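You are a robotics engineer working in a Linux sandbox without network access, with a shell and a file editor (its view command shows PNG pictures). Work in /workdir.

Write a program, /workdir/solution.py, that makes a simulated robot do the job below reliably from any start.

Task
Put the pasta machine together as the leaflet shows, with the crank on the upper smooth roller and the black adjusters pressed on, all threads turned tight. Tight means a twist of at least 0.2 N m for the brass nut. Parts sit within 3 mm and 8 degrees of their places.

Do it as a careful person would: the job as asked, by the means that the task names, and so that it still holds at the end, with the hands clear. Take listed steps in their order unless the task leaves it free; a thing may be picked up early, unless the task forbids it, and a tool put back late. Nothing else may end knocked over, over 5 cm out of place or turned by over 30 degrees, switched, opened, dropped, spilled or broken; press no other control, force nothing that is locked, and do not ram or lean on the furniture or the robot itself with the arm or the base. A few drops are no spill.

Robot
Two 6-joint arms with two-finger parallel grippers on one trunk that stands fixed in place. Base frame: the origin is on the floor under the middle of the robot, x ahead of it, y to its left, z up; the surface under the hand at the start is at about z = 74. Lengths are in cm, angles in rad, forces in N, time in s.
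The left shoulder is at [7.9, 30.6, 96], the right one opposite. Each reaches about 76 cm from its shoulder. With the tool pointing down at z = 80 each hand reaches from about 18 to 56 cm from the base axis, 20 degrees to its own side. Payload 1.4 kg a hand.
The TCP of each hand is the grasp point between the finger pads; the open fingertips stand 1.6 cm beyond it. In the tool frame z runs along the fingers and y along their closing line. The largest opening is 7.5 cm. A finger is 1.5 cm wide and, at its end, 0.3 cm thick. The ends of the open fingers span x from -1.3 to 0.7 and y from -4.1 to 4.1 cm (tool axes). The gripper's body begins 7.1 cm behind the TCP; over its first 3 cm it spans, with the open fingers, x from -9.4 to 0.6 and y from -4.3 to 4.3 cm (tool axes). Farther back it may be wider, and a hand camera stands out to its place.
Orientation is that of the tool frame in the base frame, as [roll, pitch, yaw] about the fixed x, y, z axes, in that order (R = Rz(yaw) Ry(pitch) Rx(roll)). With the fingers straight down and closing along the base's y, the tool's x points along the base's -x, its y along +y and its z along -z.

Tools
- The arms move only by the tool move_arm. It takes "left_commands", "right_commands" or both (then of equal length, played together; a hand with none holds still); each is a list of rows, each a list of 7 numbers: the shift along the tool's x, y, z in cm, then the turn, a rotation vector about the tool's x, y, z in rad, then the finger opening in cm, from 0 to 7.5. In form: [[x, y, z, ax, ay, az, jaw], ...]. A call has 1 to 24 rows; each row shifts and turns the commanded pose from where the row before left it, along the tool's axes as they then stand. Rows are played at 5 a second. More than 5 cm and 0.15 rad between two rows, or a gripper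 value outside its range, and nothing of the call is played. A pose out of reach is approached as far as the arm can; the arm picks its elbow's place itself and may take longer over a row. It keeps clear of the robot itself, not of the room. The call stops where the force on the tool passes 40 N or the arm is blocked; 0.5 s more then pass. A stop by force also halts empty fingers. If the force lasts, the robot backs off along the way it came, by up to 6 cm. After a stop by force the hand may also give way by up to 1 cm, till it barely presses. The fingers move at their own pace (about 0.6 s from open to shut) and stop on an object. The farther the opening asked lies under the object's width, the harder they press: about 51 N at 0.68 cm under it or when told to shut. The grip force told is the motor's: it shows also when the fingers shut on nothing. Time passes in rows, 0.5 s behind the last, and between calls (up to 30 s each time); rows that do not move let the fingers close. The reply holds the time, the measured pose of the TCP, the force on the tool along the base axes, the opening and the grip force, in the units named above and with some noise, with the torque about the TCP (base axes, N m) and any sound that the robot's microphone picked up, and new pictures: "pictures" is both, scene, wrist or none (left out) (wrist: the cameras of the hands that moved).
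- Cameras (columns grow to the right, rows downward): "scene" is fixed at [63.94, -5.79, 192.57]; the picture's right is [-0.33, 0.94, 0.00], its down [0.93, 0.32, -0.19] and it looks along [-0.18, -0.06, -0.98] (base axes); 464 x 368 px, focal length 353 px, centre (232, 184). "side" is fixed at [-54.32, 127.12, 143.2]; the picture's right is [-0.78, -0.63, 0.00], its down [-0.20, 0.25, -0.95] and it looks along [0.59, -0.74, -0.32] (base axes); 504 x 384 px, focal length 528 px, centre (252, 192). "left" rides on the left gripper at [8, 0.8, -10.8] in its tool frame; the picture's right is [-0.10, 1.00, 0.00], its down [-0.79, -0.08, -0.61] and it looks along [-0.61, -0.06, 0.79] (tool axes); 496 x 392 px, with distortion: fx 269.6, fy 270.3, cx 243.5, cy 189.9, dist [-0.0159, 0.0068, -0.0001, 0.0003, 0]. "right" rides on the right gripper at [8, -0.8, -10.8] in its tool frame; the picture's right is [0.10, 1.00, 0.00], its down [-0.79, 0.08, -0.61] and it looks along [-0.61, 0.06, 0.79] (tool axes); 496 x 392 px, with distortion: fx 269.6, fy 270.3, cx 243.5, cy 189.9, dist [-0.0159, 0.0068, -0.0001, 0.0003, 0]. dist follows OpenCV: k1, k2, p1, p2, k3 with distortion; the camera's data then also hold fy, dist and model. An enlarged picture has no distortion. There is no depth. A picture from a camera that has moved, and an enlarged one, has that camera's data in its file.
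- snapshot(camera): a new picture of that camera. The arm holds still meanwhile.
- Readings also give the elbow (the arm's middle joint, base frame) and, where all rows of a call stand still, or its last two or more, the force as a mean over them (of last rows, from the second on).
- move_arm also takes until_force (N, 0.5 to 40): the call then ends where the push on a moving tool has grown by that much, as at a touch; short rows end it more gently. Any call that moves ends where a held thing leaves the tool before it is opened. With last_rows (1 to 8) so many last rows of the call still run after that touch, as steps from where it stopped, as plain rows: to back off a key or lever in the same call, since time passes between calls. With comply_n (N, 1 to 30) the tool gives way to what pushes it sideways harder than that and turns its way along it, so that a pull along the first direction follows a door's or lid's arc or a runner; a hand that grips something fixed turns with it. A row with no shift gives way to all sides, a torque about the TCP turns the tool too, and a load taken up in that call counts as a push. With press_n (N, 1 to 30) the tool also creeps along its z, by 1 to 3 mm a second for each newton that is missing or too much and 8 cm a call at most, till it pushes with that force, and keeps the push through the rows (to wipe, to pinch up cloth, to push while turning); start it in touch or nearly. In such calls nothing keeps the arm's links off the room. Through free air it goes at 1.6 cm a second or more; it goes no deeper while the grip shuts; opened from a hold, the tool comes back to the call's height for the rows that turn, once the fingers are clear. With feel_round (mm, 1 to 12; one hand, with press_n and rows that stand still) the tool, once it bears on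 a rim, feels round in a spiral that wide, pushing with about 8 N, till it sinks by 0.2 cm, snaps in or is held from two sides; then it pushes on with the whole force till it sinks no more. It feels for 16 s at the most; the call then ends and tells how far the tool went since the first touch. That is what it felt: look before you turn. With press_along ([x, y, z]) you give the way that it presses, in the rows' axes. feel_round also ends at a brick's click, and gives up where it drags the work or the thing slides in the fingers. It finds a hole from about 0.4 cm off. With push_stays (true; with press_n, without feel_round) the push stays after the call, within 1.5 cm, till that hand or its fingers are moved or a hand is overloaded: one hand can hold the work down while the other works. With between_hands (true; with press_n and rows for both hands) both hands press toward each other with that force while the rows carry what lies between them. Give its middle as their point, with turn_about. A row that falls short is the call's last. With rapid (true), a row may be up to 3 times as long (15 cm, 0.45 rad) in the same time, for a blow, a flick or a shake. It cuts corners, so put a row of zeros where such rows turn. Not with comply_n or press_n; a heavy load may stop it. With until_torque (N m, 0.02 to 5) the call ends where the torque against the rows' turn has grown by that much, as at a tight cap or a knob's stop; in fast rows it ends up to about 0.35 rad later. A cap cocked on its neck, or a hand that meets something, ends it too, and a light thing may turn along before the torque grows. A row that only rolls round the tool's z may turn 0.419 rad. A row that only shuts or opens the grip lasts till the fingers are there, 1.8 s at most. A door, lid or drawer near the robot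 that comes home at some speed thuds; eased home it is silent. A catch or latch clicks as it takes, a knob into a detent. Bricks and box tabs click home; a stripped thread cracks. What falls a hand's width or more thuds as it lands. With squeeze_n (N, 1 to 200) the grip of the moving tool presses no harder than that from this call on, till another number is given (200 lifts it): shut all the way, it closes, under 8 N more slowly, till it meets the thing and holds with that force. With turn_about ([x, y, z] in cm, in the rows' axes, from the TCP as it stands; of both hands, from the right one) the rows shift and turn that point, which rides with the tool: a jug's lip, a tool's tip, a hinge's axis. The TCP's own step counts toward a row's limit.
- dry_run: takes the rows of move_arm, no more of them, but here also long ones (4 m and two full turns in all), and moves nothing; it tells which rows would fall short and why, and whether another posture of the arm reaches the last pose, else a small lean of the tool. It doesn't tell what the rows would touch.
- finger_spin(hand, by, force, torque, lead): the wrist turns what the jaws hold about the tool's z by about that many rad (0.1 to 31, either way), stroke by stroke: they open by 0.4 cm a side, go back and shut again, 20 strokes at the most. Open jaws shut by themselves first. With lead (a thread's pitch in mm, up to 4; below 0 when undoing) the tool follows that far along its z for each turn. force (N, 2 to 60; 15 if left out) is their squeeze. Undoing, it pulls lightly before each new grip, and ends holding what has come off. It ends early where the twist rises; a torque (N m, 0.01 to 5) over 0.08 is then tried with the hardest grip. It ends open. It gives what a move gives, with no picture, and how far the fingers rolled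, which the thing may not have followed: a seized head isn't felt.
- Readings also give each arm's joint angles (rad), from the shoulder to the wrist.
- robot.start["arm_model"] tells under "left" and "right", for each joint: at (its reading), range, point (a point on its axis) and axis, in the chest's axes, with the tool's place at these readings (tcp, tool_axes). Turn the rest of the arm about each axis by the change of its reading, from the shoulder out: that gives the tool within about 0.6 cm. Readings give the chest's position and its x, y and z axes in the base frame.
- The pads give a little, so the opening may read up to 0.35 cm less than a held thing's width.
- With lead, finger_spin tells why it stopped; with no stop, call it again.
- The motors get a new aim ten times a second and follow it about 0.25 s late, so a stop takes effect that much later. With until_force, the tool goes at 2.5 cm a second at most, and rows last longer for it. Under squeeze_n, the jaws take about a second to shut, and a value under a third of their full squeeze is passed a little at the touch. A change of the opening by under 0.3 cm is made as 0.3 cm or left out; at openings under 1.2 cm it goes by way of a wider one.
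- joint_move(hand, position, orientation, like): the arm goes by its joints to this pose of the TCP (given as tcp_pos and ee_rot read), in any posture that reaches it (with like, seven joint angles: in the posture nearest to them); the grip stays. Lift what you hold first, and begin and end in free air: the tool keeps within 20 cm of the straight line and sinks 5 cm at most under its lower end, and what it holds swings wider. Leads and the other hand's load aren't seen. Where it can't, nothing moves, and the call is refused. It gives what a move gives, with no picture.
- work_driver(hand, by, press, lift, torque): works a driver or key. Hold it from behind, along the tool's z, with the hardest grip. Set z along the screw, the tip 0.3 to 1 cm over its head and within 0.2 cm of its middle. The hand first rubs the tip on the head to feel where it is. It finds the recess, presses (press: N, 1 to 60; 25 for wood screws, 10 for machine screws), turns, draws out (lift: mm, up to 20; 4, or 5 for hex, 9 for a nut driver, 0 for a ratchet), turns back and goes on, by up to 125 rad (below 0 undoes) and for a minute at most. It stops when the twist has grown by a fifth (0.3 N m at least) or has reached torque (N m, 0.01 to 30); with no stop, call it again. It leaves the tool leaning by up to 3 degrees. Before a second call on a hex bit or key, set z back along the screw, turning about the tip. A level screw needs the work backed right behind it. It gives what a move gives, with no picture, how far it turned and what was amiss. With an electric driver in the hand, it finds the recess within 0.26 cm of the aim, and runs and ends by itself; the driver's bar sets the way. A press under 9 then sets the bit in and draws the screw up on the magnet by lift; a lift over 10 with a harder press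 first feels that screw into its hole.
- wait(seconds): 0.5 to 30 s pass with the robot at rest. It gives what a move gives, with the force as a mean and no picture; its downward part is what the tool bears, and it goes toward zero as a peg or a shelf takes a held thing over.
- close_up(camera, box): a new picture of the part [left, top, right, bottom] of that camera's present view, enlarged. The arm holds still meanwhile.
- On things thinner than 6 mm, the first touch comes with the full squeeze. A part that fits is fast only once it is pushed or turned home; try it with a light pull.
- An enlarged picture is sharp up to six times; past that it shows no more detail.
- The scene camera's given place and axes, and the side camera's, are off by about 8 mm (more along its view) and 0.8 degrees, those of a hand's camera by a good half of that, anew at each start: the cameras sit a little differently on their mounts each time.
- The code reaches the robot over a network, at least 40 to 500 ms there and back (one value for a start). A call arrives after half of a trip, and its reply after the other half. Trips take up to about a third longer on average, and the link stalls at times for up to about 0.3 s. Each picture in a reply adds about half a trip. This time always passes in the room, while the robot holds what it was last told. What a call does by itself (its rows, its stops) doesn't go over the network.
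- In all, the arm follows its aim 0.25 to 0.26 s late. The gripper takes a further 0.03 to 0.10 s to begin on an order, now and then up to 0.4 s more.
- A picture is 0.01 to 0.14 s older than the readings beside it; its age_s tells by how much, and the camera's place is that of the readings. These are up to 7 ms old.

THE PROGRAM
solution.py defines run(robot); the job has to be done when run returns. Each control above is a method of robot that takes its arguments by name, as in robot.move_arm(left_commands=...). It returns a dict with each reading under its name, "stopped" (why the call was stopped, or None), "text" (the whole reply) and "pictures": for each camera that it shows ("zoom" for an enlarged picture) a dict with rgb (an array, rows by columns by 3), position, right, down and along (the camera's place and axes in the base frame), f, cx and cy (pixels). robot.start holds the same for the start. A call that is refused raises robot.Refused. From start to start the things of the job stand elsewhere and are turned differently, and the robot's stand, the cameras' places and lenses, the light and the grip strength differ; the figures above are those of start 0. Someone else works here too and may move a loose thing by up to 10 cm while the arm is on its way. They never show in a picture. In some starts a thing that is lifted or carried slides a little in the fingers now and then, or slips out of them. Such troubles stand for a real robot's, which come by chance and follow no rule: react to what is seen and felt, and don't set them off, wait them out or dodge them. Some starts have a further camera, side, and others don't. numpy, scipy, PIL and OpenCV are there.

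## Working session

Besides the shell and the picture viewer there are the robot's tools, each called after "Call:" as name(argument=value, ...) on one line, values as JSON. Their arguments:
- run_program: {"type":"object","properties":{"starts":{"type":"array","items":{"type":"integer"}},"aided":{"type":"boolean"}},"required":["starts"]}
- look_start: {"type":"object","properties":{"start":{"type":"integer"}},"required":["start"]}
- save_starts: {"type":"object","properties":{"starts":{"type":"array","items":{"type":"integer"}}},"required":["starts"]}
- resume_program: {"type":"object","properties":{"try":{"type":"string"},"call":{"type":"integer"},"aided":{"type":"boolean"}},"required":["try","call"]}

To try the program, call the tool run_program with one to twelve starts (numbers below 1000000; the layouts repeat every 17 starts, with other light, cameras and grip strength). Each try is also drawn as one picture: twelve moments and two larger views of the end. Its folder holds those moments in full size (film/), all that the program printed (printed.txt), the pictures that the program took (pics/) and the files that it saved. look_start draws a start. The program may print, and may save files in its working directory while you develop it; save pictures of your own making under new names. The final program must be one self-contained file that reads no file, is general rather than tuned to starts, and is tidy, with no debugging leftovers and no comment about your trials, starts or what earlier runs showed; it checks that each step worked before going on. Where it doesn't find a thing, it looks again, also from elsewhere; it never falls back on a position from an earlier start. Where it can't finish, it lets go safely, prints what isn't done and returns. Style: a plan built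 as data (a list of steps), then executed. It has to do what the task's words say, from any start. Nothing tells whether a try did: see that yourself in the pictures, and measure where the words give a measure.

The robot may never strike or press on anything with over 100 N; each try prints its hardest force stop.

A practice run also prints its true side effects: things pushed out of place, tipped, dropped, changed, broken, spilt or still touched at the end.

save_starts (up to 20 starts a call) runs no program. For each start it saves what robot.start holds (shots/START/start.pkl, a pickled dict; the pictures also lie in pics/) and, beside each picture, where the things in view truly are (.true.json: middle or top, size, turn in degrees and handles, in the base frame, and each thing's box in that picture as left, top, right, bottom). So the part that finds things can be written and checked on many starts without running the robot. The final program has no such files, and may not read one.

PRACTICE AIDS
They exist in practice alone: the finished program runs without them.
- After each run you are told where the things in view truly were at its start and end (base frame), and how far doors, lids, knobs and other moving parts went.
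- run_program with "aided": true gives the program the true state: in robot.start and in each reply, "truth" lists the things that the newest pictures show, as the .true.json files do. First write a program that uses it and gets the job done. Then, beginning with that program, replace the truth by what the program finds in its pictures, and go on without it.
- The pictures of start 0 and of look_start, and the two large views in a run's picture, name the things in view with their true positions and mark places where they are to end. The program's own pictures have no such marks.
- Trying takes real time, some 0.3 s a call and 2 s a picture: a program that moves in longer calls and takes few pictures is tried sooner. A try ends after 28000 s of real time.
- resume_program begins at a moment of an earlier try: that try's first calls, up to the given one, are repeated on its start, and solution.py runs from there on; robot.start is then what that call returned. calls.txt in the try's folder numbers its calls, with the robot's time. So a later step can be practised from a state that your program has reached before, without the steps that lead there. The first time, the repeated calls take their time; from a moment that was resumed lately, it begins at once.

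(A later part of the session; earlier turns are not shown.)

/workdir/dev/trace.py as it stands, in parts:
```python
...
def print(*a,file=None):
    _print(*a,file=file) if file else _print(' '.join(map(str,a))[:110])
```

```bash
cd /workdir; ls runs/081_start165/pics | wc -l; ls runs/081_start165/pics | tail -8; awk '$2>1500' runs/081_start165/calls.txt | awk '{printf "%s:%s:%s ", $1,int($2),substr($4,1,2)}' | fold -w 220; echo; cat src/l_plan.py
```

```text
868
993_zoom.json
993_zoom.png
995_zoom.json
995_zoom.png
997_zoom.json
997_zoom.png
999_zoom.json
999_zoom.png
875:1501:jo 876:1505:mo 877:1505:cl 878:1507:mo 879:1509:mo 880:1510:mo 881:1512:mo 882:1513:mo 883:1515:mo 884:1515:cl 885:1519:mo 886:1519:cl 887:1521:mo 888:1523:mo 889:1524:mo 890:1525:mo 891:1527:mo 892:1533:mo 893:
1533:cl 894:1536:mo 895:1536:cl 896:1539:mo 897:1539:cl 898:1542:mo 899:1543:jo 900:1543:cl 901:1546:mo 902:1546:cl 903:1549:mo 904:1549:cl 905:1552:mo 906:1552:cl 907:1555:mo 908:1555:cl 909:1558:mo 910:1558:cl 911:1560
:wa 912:1564:mo 913:1568:mo 914:1568:sn 915:1568:cl 916:1568:cl 917:1568:cl 918:1568:cl 919:1568:cl 920:1568:cl 921:1568:cl 922:1568:cl 923:1568:cl 924:1569:cl 925:1569:cl 926:1569:cl 927:1574:mo 928:1579:mo 929:1579:cl 
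930:1582:mo 931:1582:cl 932:1585:mo 933:1585:cl 934:1588:mo 935:1588:cl 936:1591:mo 937:1591:cl 938:1594:mo 939:1594:cl 940:1597:mo 941:1597:cl 942:1600:mo 943:1600:cl 944:1603:mo 945:1603:cl 946:1606:mo 947:1606:cl 948:
1608:wa 949:1612:mo 950:1613:jo 951:1616:mo 952:1617:jo 953:1617:sn 954:1617:cl 955:1617:cl 956:1617:cl 957:1617:cl 958:1617:cl 959:1617:cl 960:1617:cl 961:1617:cl 962:1618:cl 963:1618:cl 964:1618:cl 965:1618:cl 966:1623
:mo 967:1627:mo 968:1627:cl 969:1632:mo 970:1632:cl 971:1636:mo 972:1640:mo 973:1640:cl 974:1643:mo 975:1643:cl 976:1648:mo 977:1651:mo 978:1651:cl 979:1655:mo 980:1655:cl 981:1658:mo 982:1658:cl 983:1661:mo 984:1661:cl 
985:1664:mo 986:1664:cl 987:1667:mo 988:1667:cl 989:1670:mo 990:1670:cl 991:1673:mo 992:1673:cl 993:1676:mo 994:1676:cl 995:1679:mo 996:1680:cl 997:1681:wa 998:1685:mo 999:1688:mo 1000:1688:sn 1001:1689:cl 1002:1689:cl 1
003:1689:cl 1004:1689:cl 1005:1689:cl 1006:1689:cl 1007:1689:cl 1008:1689:cl 1009:1689:cl 1010:1690:cl 1011:1690:cl 1012:1690:cl 1013:1694:mo 1014:1698:mo 1015:1698:cl 1016:1703:mo 1017:1703:cl 1018:1707:mo 1019:1708:jo 
1020:1712:mo 1021:1712:cl 1022:1718:mo 1023:1718:mo 1024:1719:cl 1025:1725:mo 1026:1728:mo 1027:1728:cl 1028:1731:mo 1029:1731:cl 1030:1734:mo 1031:1734:cl 1032:1737:mo 1033:1737:cl 1034:1741:mo 1035:1741:cl 1036:1744:mo
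 1037:1744:cl 1038:1748:mo 1039:1748:cl 1040:1751:mo 1041:1751:cl 1042:1754:mo 1043:1754:cl 1044:1757:mo 1045:1757:cl 1046:1759:wa 1047:1763:mo 1048:1766:mo 1049:1766:sn 1050:1766:cl 1051:1766:cl 1052:1766:cl 1053:1767:c
l 1054:1767:cl 1055:1767:cl 1056:1767:cl 1057:1767:cl 1058:1767:cl 1059:1767:cl 1060:1767:cl 1061:1767:cl 1062:1772:mo 1063:1775:mo 1064:1776:cl 1065:1782:mo 1066:1782:cl 1067:1786:mo 1068:1789:mo 1069:1789:cl 1070:1793:
mo 1071:1793:cl 1072:1798:mo 1073:1802:mo 1074:1802:cl 1075:1805:mo 1076:1805:cl 1077:1808:mo 1078:1809:jo 1079:1809:cl 1080:1812:mo 1081:1812:cl 1082:1815:mo 1083:1815:cl 1084:1818:mo 1085:1818:cl 1086:1822:mo 1087:1822
:cl 1088:1825:mo 1089:1825:cl 1090:1828:mo 1091:1828:cl 1092:1831:mo 1093:1831:cl 1094:1832:wa 1095:1836:mo 1096:1839:mo 1097:1839:sn 1098:1840:cl 1099:1840:cl 1100:1840:cl 1101:1840:cl 1102:1840:cl 1103:1840:cl 1104:184
0:cl 1105:1840:cl 1106:1840:cl 1107:1840:cl 1108:1841:cl 1109:1841:cl 1110:1845:mo 1111:1846:jo 1112:1849:mo 1113:1849:cl 1114:1855:mo 1115:1855:cl 1116:1859:mo 1117:1864:mo 1118:1865:mo 1119:1865:cl 1120:1869:mo 1121:18
69:cl 1122:1875:mo 1123:1878:mo 1124:1879:cl 1125:1882:mo 1126:1882:cl 1127:1885:mo 1128:1885:cl 1129:1888:mo 1130:1888:cl 1131:1892:mo 1132:1892:cl 1133:1895:mo 1134:1895:jo 1135:1895:cl 1136:1898:mo 1137:1898:cl 1138:1
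901:mo 1139:1901:cl 1140:1905:mo 1141:1905:cl 1142:1908:mo 1143:1908:cl 1144:1909:wa 1145:1913:mo 1146:1917:mo 1147:1917:sn 1148:1917:cl 1149:1917:cl 1150:1917:cl 1151:1917:cl 1152:1917:cl 1153:1917:cl 1154:1917:cl 1155:
1917:cl 1156:1917:cl 1157:1918:cl 1158:1918:cl 1159:1918:cl 1160:1923:mo 1161:1926:mo 1162:1926:cl 1163:1931:mo 1164:1931:cl 1165:1937:mo 1166:1941:mo 1167:1941:cl 1168:1944:mo 1169:1944:cl 1170:1949:mo 1171:1953:mo 1172
:1953:cl 1173:1956:mo 1174:1956:cl 1175:1959:mo 1176:1960:cl 1177:1963:mo 1178:1963:cl 1179:1965:mo 1180:1965:cl 1181:1968:mo 1182:1968:cl 1183:1972:mo 1184:1972:cl 1185:1975:mo 1186:1975:cl 1187:1978:mo 1188:1978:jo 118
9:1978:cl 1190:1981:mo 1191:1982:cl 1192:1983:wa 1193:1987:mo 1194:1990:mo 1195:1990:sn 1196:1990:cl 1197:1991:cl 1198:1991:cl 1199:1991:cl 1200:1991:cl 1201:1991:cl 1202:1991:cl 1203:1991:cl 1204:1991:cl 1205:1991:cl 12
06:1991:cl 1207:1991:cl 1208:1996:mo 1209:1999:mo 1210:1999:cl 1211:2003:mo 1212:2004:cl 1213:2009:mo 1214:2013:mo 1215:2013:cl 1216:2017:mo 1217:2017:cl 1218:2021:mo 1219:2025:mo 1220:2025:cl 1221:2028:mo 1222:2028:cl 1
223:2031:mo 1224:2032:cl 1225:2035:mo 1226:2035:cl 1227:2038:mo 1228:2038:cl 1229:2041:mo 1230:2041:cl 1231:2044:mo 1232:2044:cl 1233:2047:mo 1234:2047:cl 1235:2050:mo 1236:2051:cl 1237:2054:mo 1238:2054:cl 1239:2055:wa 
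1240:2059:mo 
# ---------------------------------------------------------------- choosing hands, grips and places to regrip

STAND_OFF, RELEASE = 4.5, 0.6


class Station:
    """A place of a part, the way by which it comes or leaves, and what each hand's grips cost there.

    The grips are the kind's usual ones unless others are given; with a holder, only the one that this arm has on the part."""

    def __init__(self, world, thing, T, way=(0, 0, 2.5), final=False, watched=False, most_lean=math.pi, holder=None, fee=0.0, grips=None):
        kind = thing.kind
        self.world, self.thing, self.way, self.final, self.watched, self.fee = world, thing, np.array(way, float), final, watched, fee
        self.grips = [Grip(inv(holder.grasp), holder.width, holder.gripped.slack, 0.0, holder.gripped.poor, None)] if holder else grips or kind.grips
        self.prices = np.tile([g.cost for g in self.grips], 2)
        self.poses = world.raised(kind.shape, kind.levelled(T)) @ kind.twins[::max(1, len(kind.twins) // 36)]
        self.tools = self.poses[:, None] @ np.array([g.T for g in self.grips])
        flat = self.tools.reshape(-1, 4, 4)
        lean = np.arccos(np.clip(-flat[:, :3, 2] @ unit(way), -1, 1))
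        self.openings = np.array([g.width + (RELEASE if final else g.slack) for g in self.grips])
        openings = np.tile(self.openings, len(self.poses))
        self.costs = np.full((2, len(flat)), np.inf)
        for h, arm in enumerate(world.arms.values()):
            chosen, margin = np.flatnonzero((flat[:, 2, 2] < 0.1) & (lean < most_lean) & (holder in (None, arm))), np.inf
            chosen = chosen[arm.lowest(flat[chosen], openings[chosen]) > world.level + 0.05]
            if watched:
                chosen = chosen[world.shows_machine(arm, flat[chosen] + pose(way) - np.eye(4))]
            for stage in (np.eye(4), shift(z=-STAND_OFF), None):
                tools = flat[chosen] + pose(way) - np.eye(4) if stage is None else flat[chosen] @ stage
                q, here, _ = arm.kin.solve(tools)
                margin = np.minimum(margin, here)
                good = margin > 0.02
                chosen, margin, q = chosen[good], margin[good], q[good]
            stretch = np.maximum(0, 1.15 - q[:, 2]) ** 2 * (40 if final else 10)
            grazing = np.maximum(0, 0.42 - flat[chosen, 2, :3] @ unit(arm.mount[:3, 3])) ** 2 * 20 * kind.shape.radius * watched
            self.costs[h, chosen] = 0.35 / (margin + 0.02) + 0.6 * (q[:, 4] - QUARTER) ** 2 + 0.6 * lean[chosen] ** 2 + stretch + grazing
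            for tool in [tool for hand, tool in world.letdowns if hand is arm]:
                unlike = np.linalg.norm(flat[:, :3, 3] - tool[:3, 3], axis=1) / 2 + np.linalg.norm(flat[:, :3, :3] - tool[:3, :3], axis=(1, 2))
                self.costs[h] += 8 * np.exp(-unlike ** 2)
        self.costs = self.costs.reshape(2, *self.tools.shape[:2]) + [np.inf if final and g.poor else 0 for g in self.grips]
        self.checked = np.zeros(self.costs.shape, bool)

    @property
    def best(self):
        """The cost of each hand and grip, with the part in its handiest turn."""
        return self.costs.min(1).ravel()

    def check(self, solids, entries):
        """Adds the price of tight room, or rules out what would touch something, for (hand, twin, grip) entries."""
        for h, opening in {(h, self.openings[g]) for h, _, g in entries}:
            t, g = np.array([(t, g) for hand, t, g in entries if hand == h and self.openings[g] == opening]).T
            tools, arm = self.tools[t, g], self.world.arms[HANDS[h]]
            room = clearance(self.world, arm, tools, opening, solids)
            free = np.flatnonzero(room > 0.03)
            for share in (0.25, 0.6, 1.0) * bool(len(free)):
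                backed, lifted = tools[free] @ shift(z=-share * STAND_OFF), tools[free] + pose(share * self.way) - np.eye(4)
                room[free] = np.minimum.reduce([room[free], clearance(self.world, arm, backed, opening, solids),
                                                clearance(self.world, arm, lifted, opening - RELEASE, solids)])
            eyes = (tools @ shift(z=-STAND_OFF) @ arm.mount)[:, :3, 3]
            blind = solids.hidden(apply(self.poses[0], self.thing.shape.centre), eyes) & (not self.final)
            self.costs[h, t, g] += np.where(room > 0.03, 0.6 / (np.maximum(room, 0) + 0.1) + 6 * blind, np.inf)
            self.checked[h, t, g] = True

    def confirm(self, solids, column):
        """Checks one hand and grip; tells whether its cost stands."""
        h, g = divmod(column, len(self.grips))
        t = self.costs[h, :, g].argmin()
        if self.checked[h, t, g]:
            above = lambda T: moved(T, self.way)
            if self.watched and not self.world.sees_machine(self.world.arms[HANDS[h]], above(self.tools[t, g]), self.thing.shape,
                                                            above(self.poses[t]), self.grips[g].width):
                self.costs[h, t, g] = np.inf
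            return bool(np.isfinite(self.costs[h, t, g]))
        open_ones = np.argwhere(np.isfinite(self.costs) & ~self.checked)
        order = np.argsort(self.costs[tuple(open_ones.T)] - 100 * ((open_ones[:, 0] == h) & (open_ones[:, 2] == g)))
        self.check(solids, open_ones[order[:40]].tolist())
        return False

    def least_cost(self, solids):
        """The cost of the best grip that works here."""
        while np.isfinite(self.best.min()) and not self.confirm(solids, (self.best + self.prices).argmin()):
            pass
        return (self.best + self.prices).min()

    def is_open(self, solids):
        return np.isfinite(self.least_cost(solids))

    def choice(self, column):
        """The arm, the part's pose and the grip."""
        h, g = divmod(column, len(self.grips))
        return self.world.arms[HANDS[h]], self.poses[self.costs[h, :, g].argmin()], self.grips[g]


class Floor(Chart):
    """For each point of the table, how far it is from all that stands there and from the table's edge."""

    def __init__(self, world, placed, reserved=()):
        free = np.zeros(self.SIZE, np.uint8)
        self.paint(free, world.outline, 1)
        for points in [apply(T, hull) for shape, T in placed for hull in shape.hulls] + list(reserved):
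            self.paint(free, points, 0)
        self.free = ndimage.distance_transform_edt(free) * self.CELL

    def room(self, points):
        return self.read(self.free, points)


def free_spots(world, thing, spared=(), **options):
    """Stations on free patches of the table, in each way of resting and in many headings."""
    floor = Floor(world, world.placed([thing]), spared)
    grid = np.array([(x, y, 0) for x in np.arange(23, 60, 1.5) for y in np.arange(-48, 48.1, 1.5)])
    areas = np.digitize(grid[:, 1], (-25, -10, 0, 10, 25)) + 6 * (grid[:, 0] > 42)
    reach = np.min([np.linalg.norm(grid[:, :2] - arm.kin.root[:2], axis=1) for arm in world.arms.values()], 0)
    brink = 0.12 * np.maximum(0, 9 + 0.6 * thing.shape.radius - world.inland(grid)) ** 2
    spots = []
    usual = [rest for k, rest in enumerate(thing.kind.rests) if not (k and rest.fee)]
    for rest in usual if thing.kind.rest_of(thing.T) in usual else thing.kind.rests:
        for yaw in np.arange(max(1, round(rest.turns / DEG / 30))) * 30 * DEG:
            T = turn(EZ, yaw) @ rest.down
            T = moved(T, (*-apply(T, thing.shape.centre)[:2], world.level))
            room = floor.room(grid[:, None] + apply(T, thing.shape.outline)).min(1)
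            fees = np.where(room > 1.6, 4 / np.minimum(room + 1e-3, 6) + 0.03 * np.abs(reach - 38) + brink, np.inf)
            for area in range(12):
                k = np.where(areas == area, fees, np.inf).argmin()
                if areas[k] == area and np.isfinite(fees[k]):
                    spots.append(Station(world, thing, moved(T, grid[k]), fee=fees[k] + rest.fee, **options))
    return spots


def cheapest_chain(start, spots, goals, solids, hop=5.0):
    """Hops (from, column, to) that take a part from the start to a goal, by way of spots on the table if need be."""
    prices, stations = start.prices, spots + goals
    table = np.array([s.best for s in stations])
    fees = np.array([s.fee for s in stations]) + hop
    for _ in range(400):
        leave, trail, best = (start.best + prices)[None], [], (np.inf, None)
        for _ in range(4 if spots else 1):
            origin, cheapest = leave.argmin(0), leave.min(0)
            arrive = table + cheapest + fees[:, None]
            trail.append((origin, arrive.argmin(1)))
            total = arrive.min(1)
            k = len(spots) + total[len(spots):].argmin()
            if total[k] < best[0]:
                best = (total[k], k, len(trail))
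            leave = total[:len(spots), None] + table[:len(spots)] + prices
        if best[1] is None:
            return None
        chain, k = [], best[1]
        for depth in reversed(range(best[2])):
            column = trail[depth][1][k]
            before = trail[depth][0][column]
            chain.insert(0, (stations[before] if depth else start, column, stations[k]))
            k = before
        sure = [s.confirm(solids, column) for a, column, b in chain for s in (a, b)]
        if all(sure):
            return chain
        for _, _, s in chain:
            table[stations.index(s)] = s.best
    return None


def plan_move(world, thing, goals, spared=()):
    """The hops for a loose thing; goals of None stands for any free spot."""
    solids = world.obstacles([thing])
    start = Station(world, thing, thing.T)
    if not start.is_open(solids):
        return None
    if goals is None:
        return cheapest_chain(start, [], free_spots(world, thing, world.reserved() + list(spared)), solids)
    return cheapest_chain(start, [], goals, solids) or cheapest_chain(start, free_spots(world, thing), goals, solids)


def handiest(stations, solids):
    """The part's pose at the cheapest open one of these stations, or None."""
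    while stations:
        station = min(stations, key=lambda s: s.best.min() + s.fee)
        if not np.isfinite(station.best.min()):
            break
        if station.confirm(solids, station.best.argmin()):
            return station.choice(station.best.argmin())[1]
    return None


def blocker_of(world, thing):
    """A part that keeps the hands from this one, or None."""
    near = sorted((t for t in world.loose() if t is not thing and t.kind.grips and t.shifts < 3), key=lambda t: np.linalg.norm(t.centre - thing.centre))
    is_open = lambda t, gone: Station(world, t, t.T).is_open(world.obstacles([t, *gone]))
    for count in (1, 2, 3):
        for group in itertools.combinations(near[:5], count):
            if is_open(thing, group):
                return next((t for t in group if is_open(t, ())), None)
    return None
```

```bash
cd /workdir; grep -n "GUARD" src/*.py | cut -c1-220; sed -n '/def sight_thing/,/^    def /p' src/j_world.py; sed -n '/^class Kind/,/^def /p' src/g_kinds.py | head -120
```

```text
src/g_kinds.py:166:GUARD = Kind("gear guard", guard_shape(), 1.2, [{}] + [dict(R=turn(axis, side * QUARTER), fee=12.0) for axis in (EY, EX) for side in (1, -1)],
src/g_kinds.py:184:KIT = {GUARD: 1, FRAME: 2, RIBBED: 2, SMOOTH: 2, BAR: 2, CRANK: 1, BLOCK: 4, NUT: 2, ADJUSTER: 2, ROLLER_RACK: 1, FRAME_RACK: 1, BAR_RACK: 1}
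src/m_seat.py:169:        return np.linalg.norm(self.aside / {GUARD: 1.5, FRAME: (0.9, 2.0, 1.0)}.get(self.seat.kind, 0.8)) > 1
src/m_seat.py:210:        aside, depth = self.target - self.bias * first, 1.4 + 0.12 * min(count, 12) * on_rod - 0.35 * (self.seat.kind is GUARD)
src/m_seat.py:276:            if not self.is_past(gate) and self.seat.kind is GUARD and taps[gate] % 3 == 2:
src/m_seat.py:371:    if kind not in world.fallen & {FRAME, SMOOTH, RIBBED, BLOCK, GUARD} or not (strays or kind in world.unfound()):
src/m_seat.py:433:         + [Seat("the gear guard", GUARD, shift(-11.3, 0, 1.2), (10.8, 0.62), shy=(-0.3, 0, 0))]
    def sight_thing(self, arm, thing):
        """Fits a loose thing afresh into a hand's picture; tells whether it is still about where it was."""
        kind, shape = thing.kind, thing.shape
        relief = Relief(self.level, self.placed([thing]) * thing.fell)
        level = float(np.median(relief.under(shape, thing.T)[1]))
        view = add_paints(self.close_up(arm, apply(thing.T, shape.corners), 3.0), self.level, white=0.1)
        others = self.placed([thing]) + [(hand_shape(arm.width), arm.tool)]
        if thing.score > 0.6 and Solids(others).hidden(view.T[:3, 3], apply(thing.T, shape.spots)).mean() > 0.8:
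            return True
        grazing = view.grazes(thing.centre)
        cov = thing.cov + spread((0.35, 0.35, 0.2 + 0.2 * grazing), (0.4, 0.4, 3.0)) + spread(0.2, (3, 3, 0)) * thing.fell
        sunk = lambda s: relief.sunk(shape, moved(s.T, 0.5 * grazing * EZ))
        former_lead = lambda s: thing.lead * (s.T[:3, 0] @ thing.T[:3, 0])
        rating = lambda s: s.score * (0.6 + 0.4 * s.paint) - 0.2 * sunk(s) + 0.25 * former_lead(s)
        best, rivals = judge(view, kind, thing.T, cov, others, True), []
        if kind.rest_of(thing.T).turns > 4:
            best = max(best, judge(view, kind, reversed_pose(best.T, best.centre), cov, others, True), key=rating)
        wobbly = thing.fell or shape.radius < 2.5 and kind.rest_of(thing.T).fee > 0
        if best.score < kind.sure or wobbly:
            for rest in enumerate(kind.rests + kind.leans * thing.fell):
                rivals += [judge_resting(view, kind, T, relief, others, 1.0, 6.0, spread(0.2, 0.4), True)
                           for _, _, T in sweep(view, kind, [rest], thing.centre, level, 2.5)[:2 + (len(kind.rests) == 1)]]
        rivals = [s for s in rivals if not grazing or np.linalg.norm(s.centre - thing.centre) < 2.5]
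        trace("rivals", [(round(rating(s), 2), round(s.paint, 2), round(sunk(s), 2), (kind.rests + kind.leans).index(kind.rest_of(s.T))) for s in [best] + rivals])
        rival = max(rivals, key=rating, default=best)
        best = rival if rating(rival) > rating(best) + (0.02 if wobbly else 0.1) else best
        if sunk(best) and not grazing:
            ray = best.centre - view.T[:3, 3]
            lifted = judge(view, kind, moved(best.T, ray / ray[2] * (sunk(best) + 0.3)), spread((0.4, 0.4, 0.08), (0.4, 0.4, 3.0)), others, True)
            trace("lifted %.2f %.2f" % (best.score, lifted.score))
            best = lifted if lifted.score > best.score - 0.05 else best
        trace("thing", kind.name, "score %.2f" % best.score, best.centre - thing.centre, "turn %.1f" % (gap(kind.twin_nearest(best.T, thing.T), thing.T)[1] / DEG), best.centre)
        snap(kind.name, view, [Body(shape, best.T)] + [Body(s, T, matched=False) for s, T in others])
        if best.score < kind.sure - 0.15 * (np.linalg.norm(best.centre - thing.centre) < (3.5 if thing.score > 0.6 else 1.5)):
            return False
        thing.lead = former_lead(best) + best.lead
        thing.T = self.flip_to_pin(view, thing, best.T, others) if kind is BAR else best.T
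        thing.cov, thing.score = best.cov, max(thing.score, best.score)
        return True

    def flip_to_pin(self, view, bar, T, others):
class Kind:
    """A sort of thing. A long one that has fallen can also lean on something, tipped about the given line.

    tugs are grips that are good only for dragging it over the table."""

    def __init__(self, name, shape, girth, rests, grips=(), axis=EZ, order=1, weight=0.2, sure=0.65, tips_about=None, tugs=()):
        self.name, self.shape, self.girth, self.weight, self.sure = name, shape, girth, weight, sure
        solids = Solids([(shape, np.eye(4))])
        self.grips, self.tugs = ([grip for grip in group if grip.room(solids) > -0.1] for group in (grips, tugs))
        self.rests = [Rest(shape, **rest) for rest in rests]
        self.leans = [Rest(shape, turn(tips_about, a * DEG), lift=0.4, slack=0.8, tilt=1 + 6 * tips_about[:2], fee=12.0)
                      for a in (-58, -44, -30, 30, 44, 58) if tips_about is not None]
        self.twins = np.array([turn(axis, k * 2 * math.pi / order) for k in range(order)])

    def rest_of(self, T):
        return max(self.rests + self.leans, key=lambda rest: (rest.T @ self.twins)[:, 2, :3].dot(T[2, :3]).max())

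    def levelled(self, T):
        """The pose of a small part without the slight tilt that a fit leaves."""
        ups = (self.rest_of(T).T @ self.twins)[:, 2, :3] @ T[:3, :3].T
        tilt, centre = np.cross(ups[ups[:, 2].argmax()], EZ), pose(apply(T, self.shape.centre))
        return centre @ pose(R=rot(tilt)) @ inv(centre) @ T if self.shape.radius < 2.5 and np.linalg.norm(tilt) < 2.5 * DEG else T

    def twin_nearest(self, T, reference):
        """Of the poses in which the thing looks the same, the one most like the reference."""
        poses = T @ self.twins
        return poses[np.einsum("nij,ij->n", poses[:, :3, :3], reference[:3, :3]).argmax()]


HALF, QUARTER, ROUND = math.pi, math.pi / 2, 72
SKEWS = (-32, -22, -11, 0, 11, 22, 32)
TIPS = (-56, -50, -42, -33, -22, -11, 0, 11, 22, 33, 42, 50, 56)
RIGHTING = [sign * a for a in (38, 45, 52, 70, 90, 110, 128, 135, 142, 160, 180) for sign in (1, -1)]
UPSIDE_DOWN = turn(EY, HALF)

ROD = 8.3
BASE = Kind("base", base_shape(), 3.0, [{}], [g for x in (-ROD, ROD) for a in range(0, 180, 15)
                                             for g in grips((x, 0, 5.8), rot(EZ * a * DEG) @ EX, 2.0, (42, 50), (0.3,))])
FRAME = Kind("side frame", frame_shape(), 1.0,
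             [dict(turns=HALF, lift=0.7, slack=0.3, tilt=(0.7, 1.5), fee=20.0), dict(R=turn(EY, QUARTER), tilt=(3, 3), slack=0.3, fee=12.0)],
             grips((0, 0, 7.8), EX, 1.4, TIPS, (0.0, 0.8), slack=3.6) + grips((0, 0, 7.8), EX, 1.4, TIPS, (0.0, 0.8), cost=3)
             + grips((0, 0, 6.5), EY, 5.7, RIGHTING[:10], (1.1, 1.45), poor=True)
             + [g for side in (1, -1) for z in (5.8, 8.3) for g in grips((0, 0, z), EY, 5.7, TIPS[::2], (1.3,), side * EX, z - 5, True)]
             + [g for side in (1, -1) for y in (5.37, -5.37)
                for g in grips((0, y, 7.5), EY, 2.45, TIPS[::2], (1.4,), side * EX, 4, True, (-18, 0, 18), depth=0.4)]
             + [g for point, approach in (((0, 5, 2.5), -EY), ((0, -5, 2.5), EY), ((0, 5, 6.5), -EY), ((0, -5, 6.5), EY), ((0, 0, 1.7), EZ))
                for g in grips(point, EX, 1.4, TIPS[::2], (0.4,), approach, 2, True)], order=2, weight=3.9)
ROLLER_TUGS = ([g for back, short, cost in ((1.4, -1.4, 0), (2.05, -1.2, 2), (2.4, 0, 5))
                for g in grips((-9.67, 0, 0), EX, 0.83, (0,), (back,), cost=cost, slack=1.4, short=short)]
               + grips((-9.67, 0, 0), EY, 2.6, TIPS[::2], (1.2,), cost=1, slack=1.0)
               + grips((9.9, 0, 0), EY, 1.16, TIPS[::2], (1.1,), slack=1.0, skews=(-25, 0, 25), depth=1.5))
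RIBBED, SMOOTH = (Kind(name + " roller", roller_shape(name == "ribbed"), 1.0, [dict(lift=0.8, slack=0.7, tilt=(0.1, 2))],
                       grips((0, 0, 0), EY, 2.6, TIPS[2:-2], (0.4, 0.8))
                       + [g for x in (-6, -3, 0, 3, 6) for g in grips((x, 0, 0), EY, 2.6, (-42, -20, 0, 20, 42), (0.7, 1.3), cost=abs(x) / 2, poor=True)]
                       + [g for x in (-6, 0, 6) for g in grips((x, 0, 0), EY, 2.6, (-42, 42), (1.3,), cost=2 + abs(x) / 2, poor=True, banks=(5,))]
                       + grips((0, 0, 0), EY, 2.6, (-54, -42, 42, 54), (1.3,), cost=6, poor=True, skews=(-35, 35), depth=3.5),
                       EX, ROUND, weight, 0.55, EY, ROLLER_TUGS) for name, weight in (("ribbed", 3.0), ("smooth", 4.2)))
SPINDLE = Shape().rod(0, (0, 0), -7.5, 7.5, 1.3).rod(0, (0, 0), -11.2, 11.2, 0.66).finish()
GEAR = np.array([(x, math.cos(a * DEG), math.sin(a * DEG)) for x in (-9.95, -9.65, -9.35) for a in range(0, 360, 15)])
TOPPLED = ((EX, 90), (EX, 67.6), (EY, 90), (EY, 59.5))


def poor_block_grips():
```

```bash
cd /workdir; python3 - <<'E'
import json,cv2,numpy as np,os
d='runs/081_start165/pics/'
ids=[k for k in range(840,1000) if os.path.exists(d+'%03d_zoom.png'%k)]
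sel=[k for k in ids if k<912][-16:]+[929,931,933,946,968,970,973,996]
ims=[]
for k in sel:
    im=cv2.resize(cv2.imread(d+'%03d_zoom.png'%k),(240,190)); j=json.load(open(d+'%03d_zoom.json'%k))
    cv2.putText(im,str(k),(3,14),0,.5,(0,255,255),1); ims.append(im)
    print(k,np.round(j['position'],1),np.round(j['along'],2),round(j['f']))
ims+=[0*ims[0]]*(-len(ims)%6)
cv2.imwrite('/tmp/m.png',np.vstack([np.hstack(ims[i:i+6]) for i in range(0,len(ims),6)]))
E
sed -n 166,172p src/g_kinds.py
```

```text
856 [36.6  8.1 99.1] [ 0.21  0.62 -0.76] 389
857 [36.7  8.1 99.1] [ 0.21  0.62 -0.76] 496
872 [36.6  8.3 98.9] [ 0.22  0.61 -0.76] 388
873 [36.6  8.3 98.9] [ 0.22  0.61 -0.76] 489
882 [36.6  8.2 98.7] [ 0.21  0.62 -0.76] 384
883 [36.7  8.2 98.7] [ 0.21  0.62 -0.76] 487
892 [36.7  8.2 98.8] [ 0.21  0.62 -0.76] 386
893 [36.7  8.2 98.8] [ 0.21  0.62 -0.76] 494
906 [36.7  8.2 98.6] [ 0.21  0.62 -0.76] 382
907 [36.7  8.2 98.6] [ 0.21  0.62 -0.76] 489
929 [ 31.4  15.5 103.8] [ 0.59  0.06 -0.8 ] 614
GUARD = Kind("gear guard", guard_shape(), 1.2, [{}] + [dict(R=turn(axis, side * QUARTER), fee=12.0) for axis in (EY, EX) for side in (1, -1)],
             grips((-0.85, 0, 10.0), EY, 5.0, TIPS, (0.9, 1.2)) + grips((-0.85, 0, 10.0), EX, 0.94, TIPS, (0.9, 1.2), cost=9)
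             + grips((-0.85, 0, 9.9), EY, 5.0, RIGHTING[:10], (1.45,), cost=2, poor=True)
             + grips((-0.85, 0, 10.0), EX, 0.94, TIPS, (0.9,), poor=True, skews=(-15, 0, 15), depth=1.5)
             + grips((-0.85, 0, 10.0), EX, 0.94, RIGHTING[6:10], (0.9,), cost=3, poor=True), weight=1.0)
ADJUSTER = Kind("adjuster", adjuster_shape(), 0.6,
                [dict(R=turn(EY, QUARTER), tilt=(0.4, 6)), dict(turns=0), dict(R=UPSIDE_DOWN, turns=0, fee=12.0),
[ WARN:0@0.100] global loadsave.cpp:275 findDecoder imread_('runs/081_start165/pics/931_zoom.png'): can't open/read file: check file path/integrity
Traceback (most recent call last):
  File "<stdin>", line 7, in <module>
cv2.error: OpenCV(4.12.0) /io/opencv/modules/imgproc/src/resize.cpp:4208: error: (-215:Assertion failed) !ssize.empty() in function 'resize'
```

View /tmp/m.png

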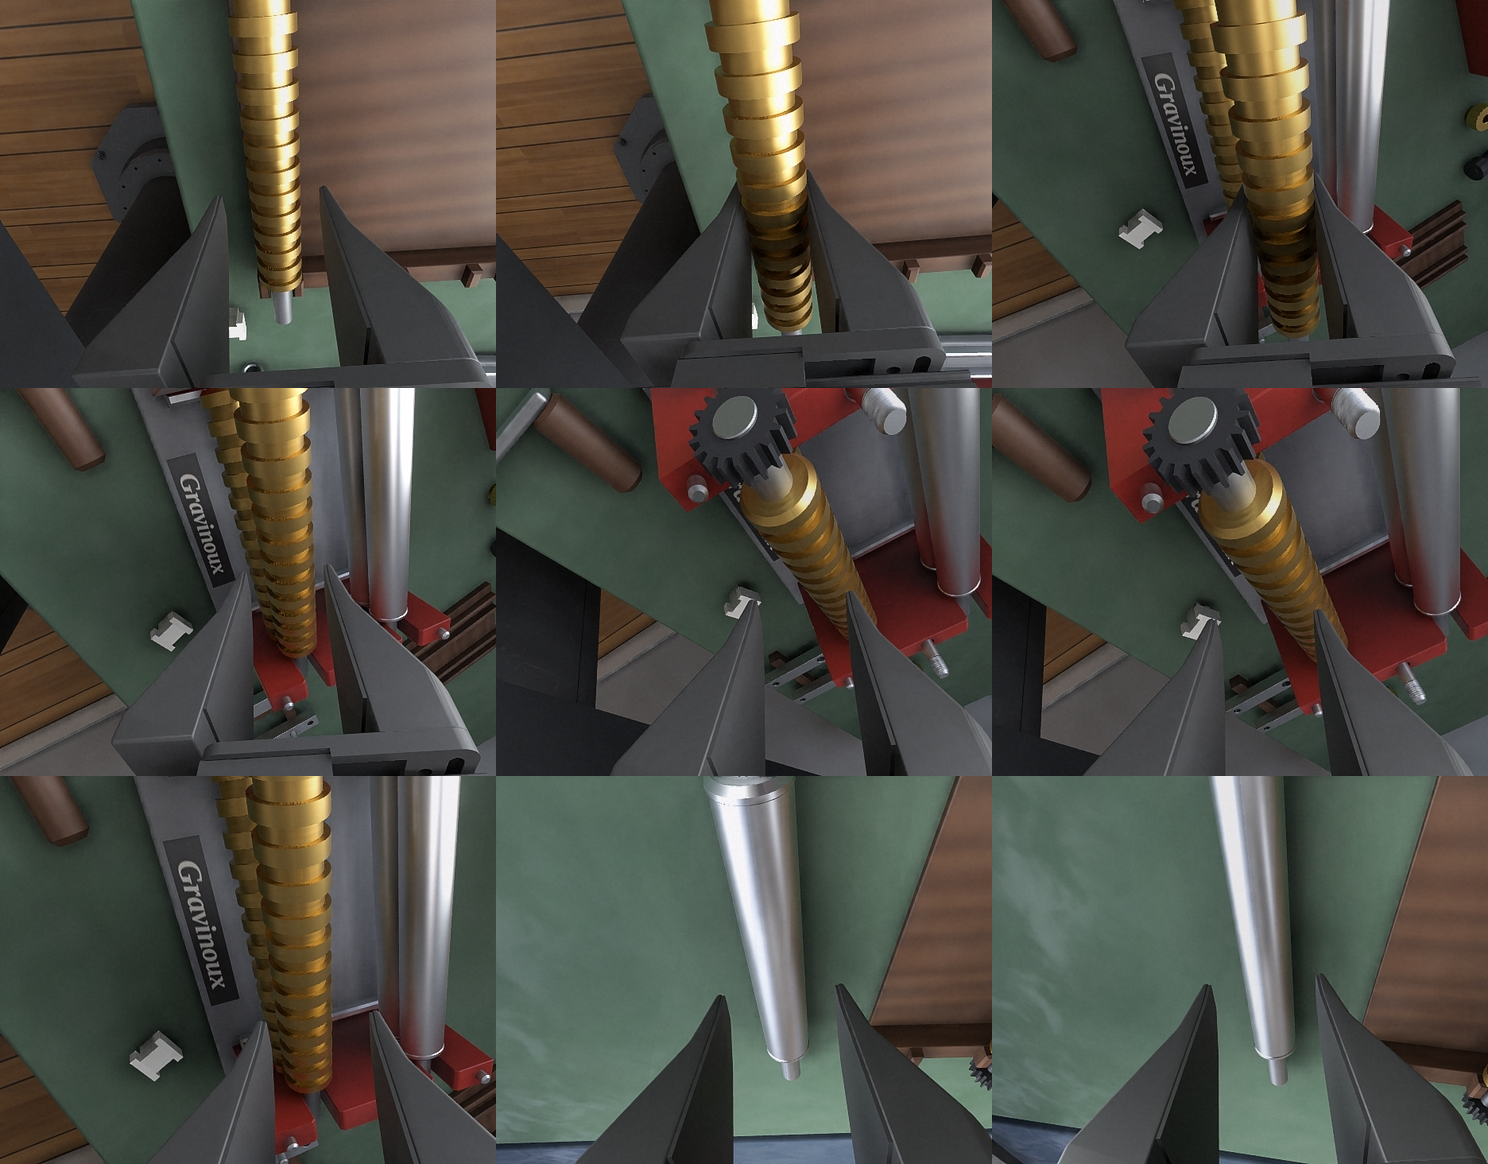

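```bash
cd /workdir; cat > /tmp/mm.py <<'E'
import json,cv2,numpy as np,os,glob,sys
r='runs/081_start165/'
fs=sorted([f for f in glob.glob(r+'pics/*.png') if not os.path.basename(f).startswith('000')],key=lambda f:int(os.path.basename(f).split('_')[0]))
calls=[int(l.split()[0]) for l in open(r+'calls.txt') if l.split()[3] in('close_up','snapshot')]
print(len(fs),len(calls))
m=dict(zip(calls[::-1],fs[::-1]))
sel=[k for k in calls if 860<k<912]+[929,931,933,935,946,968,970,973,996]
ims=[]
for k in sel[-24:]:
    im=cv2.resize(cv2.imread(m[k]),(248,196)); j=json.load(open(m[k][:-3]+'json'))
    cv2.putText(im,str(k),(3,14),0,.5,(0,255,255),1); ims.append(im)
    print(k,m[k][-13:],np.round(j['position'],1),np.round(j['along'],2),round(j['f']))
ims+=[0*ims[0]]*(-len(ims)%6)
cv2.imwrite('/tmp/m2.png',np.vstack([np.hstack(ims[i:i+6]) for i in range(0,len(ims),6)]))
E
python3 /tmp/mm.py
```

```text
430 430
864 /919_zoom.png [31.6 13.9 99. ] [ 0.59  0.17 -0.79] 491
873 /928_zoom.png [ 31.4  15.5 103.8] [ 0.59  0.06 -0.8 ] 436
874 /929_zoom.png [ 31.4  15.5 103.8] [ 0.59  0.06 -0.8 ] 614
877 /932_zoom.png [56.  30.9 86.7] [0.96 0.26 0.06] 504
884 /939_zoom.png [59.8 31.5 87.1] [0.96 0.26 0.07] 429
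886 /941_zoom.png [48.9 10.3 86.3] [0.55 0.82 0.12] 429
893 /949_zoom.png [41.3 31.9 86.3] [ 0.86 -0.52  0.02] 441
895 /951_zoom.png [43.8 30.8 91. ] [ 0.82 -0.53 -0.2 ] 437
897 /953_zoom.png [41.6 32.  87.2] [ 0.86 -0.51  0.02] 435
900 /956_zoom.png [44.  30.6 91.1] [ 0.83 -0.52 -0.22] 433
902 /958_zoom.png [41.7 32.  86.8] [ 0.86 -0.51  0.02] 433
904 /960_zoom.png [44.  30.7 91.1] [ 0.82 -0.52 -0.21] 433
906 /962_zoom.png [41.4 31.8 86.9] [ 0.86 -0.51  0.02] 435
908 /964_zoom.png [44.  30.6 91.1] [ 0.83 -0.52 -0.22] 433
910 /966_zoom.png [41.5 32.  86.9] [ 0.86 -0.51  0.03] 435
929 /985_zoom.png [41.2 32.2 86.7] [ 0.86 -0.51  0.02] 442
931 /987_zoom.png [43.9 30.6 91.1] [ 0.83 -0.52 -0.23] 437
933 /989_zoom.png [41.6 32.  87. ] [ 0.86 -0.51  0.03] 435
935 /991_zoom.png [44.  30.6 91. ] [ 0.82 -0.53 -0.22] 431Traceback (most recent call last):
  File "/tmp/mm.py", line 10, in <module>
    im=cv2.resize(cv2.imread(m[k]),(248,196)); j=json.load(open(m[k][:-3]+'json'))
                             ~^^^
KeyError: 946
```

View /tmp/m2.png

```text
The path /tmp/m2.png does not exist. Please provide a valid path.
```

```bash
cd /workdir; sed -i 's/935,946,968,970,973,996/935,945,968,970,973,996/' /tmp/mm.py; python3 /tmp/mm.py | tail -6; sed -n '/^def travel/,/^def /p' src/k_motion.py; sed -n '/^def clearance/,/^def /p' src/k_motion.py; sed -n '/^def guard_shape/,/^def /p' src/d_parts.py
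```

```text
935 /991_zoom.png [44.  30.6 91. ] [ 0.82 -0.53 -0.22] 431
945 1001_zoom.png [41.5 31.9 86.9] [ 0.86 -0.5   0.03] 435
968 1024_zoom.png [ 33.3  22.1 105.1] [ 0.39 -0.33 -0.86] 420
970 1026_zoom.png [10.5 -6.1 98.1] [ 0.91  0.33 -0.26] 518
973 1029_zoom.png [ 30.    9.2 102.2] [ 0.55 -0.16 -0.82] 348
996 1052_zoom.png [44.  30.5 91.4] [ 0.83 -0.52 -0.22] 433
def travel(world, arm, goal, opening=None, rest=1):
    """Takes the hand to a pose through free air; the other arm makes way if it has to."""
    opening = arm.jaw if opening is None else opening
    wide = arm.width if arm.held else max(opening, arm.width)
    steady(world, arm)
    corners = find_way(world, arm, goal, wide, 0) if arm_room(arm, goal)[0] > 4 else None
    if corners is None:
        park(world, arm.partner)
        corners = find_way(world, arm, goal, wide)
    if corners is None:
        world.letdowns.append((arm, goal))
    arm.jaw = float(min(opening, WIDEST))
    go_along(world, arm, corners, rest)


class NoWay(Trouble):
    """No route keeps clear of everything."""


def go_along(world, arm, corners, rest=1):
def clearance(world, arm, tools, opening, solids, carried=None):
    """For each tool pose the least distance from arm, hand and carried points to table, things and the other arm."""
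    tools = np.reshape(tools, (-1, 4, 4))
    centres, radii = arm.balls(tools, opening)
    own = np.inf
    if carried is not None:
        points = carried @ tools[:, :3, :3].transpose(0, 2, 1) + tools[:, None, :3, 3]
        own = np.linalg.norm(points[:, :, None] - centres[:, None, radii == LINK_RADIUS][:, :, :5], axis=3).min((1, 2)) - LINK_RADIUS - 1
        centres, radii = np.concatenate([centres, points], 1), np.concatenate([radii, np.full(len(carried), 0.3)])
    right, left = world.sides
    room = np.minimum.reduce([centres[..., 2] - world.level, centres[..., 1] - right, left - centres[..., 1]]) - radii
    small = radii < 2
    for chosen, within in ((small, 4.5), (~small, 8.0)):
        points = centres[:, chosen].reshape(-1, 3)
        distance = solids.distance(points, within).reshape(len(tools), -1) - radii[chosen]
        room[:, chosen] = np.minimum(room[:, chosen], distance)
    return np.minimum(room.min(1), own)


def arm_room(arm, tools):
def guard_shape(deep=1.6, wide=5.8, tall=9.0, wall=0.3, grip_a=-1.32, grip_b=-0.38, grip_y=2.5, top=10.8):
    """Origin under the middle; open toward +x."""
    s = Shape(0.2).prism(2, [(-deep, -wide), (deep, -wide), (deep, wide), (-deep, wide)], 0, tall, (False, True))
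    s.line((-deep, -wide, 0), (-deep, wide, 0), -EX, -EX)
    s.block((-deep, wall - deep), (-wide, wide), (0, tall)).block((-deep, deep), (-wide, wide), (tall - wall, tall))
    for side in (-1, 1):
        s.block((-deep, deep), (side * (wide - wall), side * wide), (0, tall))
        s.line((-deep, side * wide, 0), (deep, side * wide, 0), side * EY, side * EY)
    return s.box((grip_a, grip_b), (-grip_y, grip_y), (tall, top)).tint(RED, -1.4, (-5, 0, 5), (2, 5)).tint(RED, (-1, 1), (-5, 0, 5), 8.8).finish()


def adjuster_shape(stem=2.0, stem_r=0.75, radius=1.15, tall=3.4):
```

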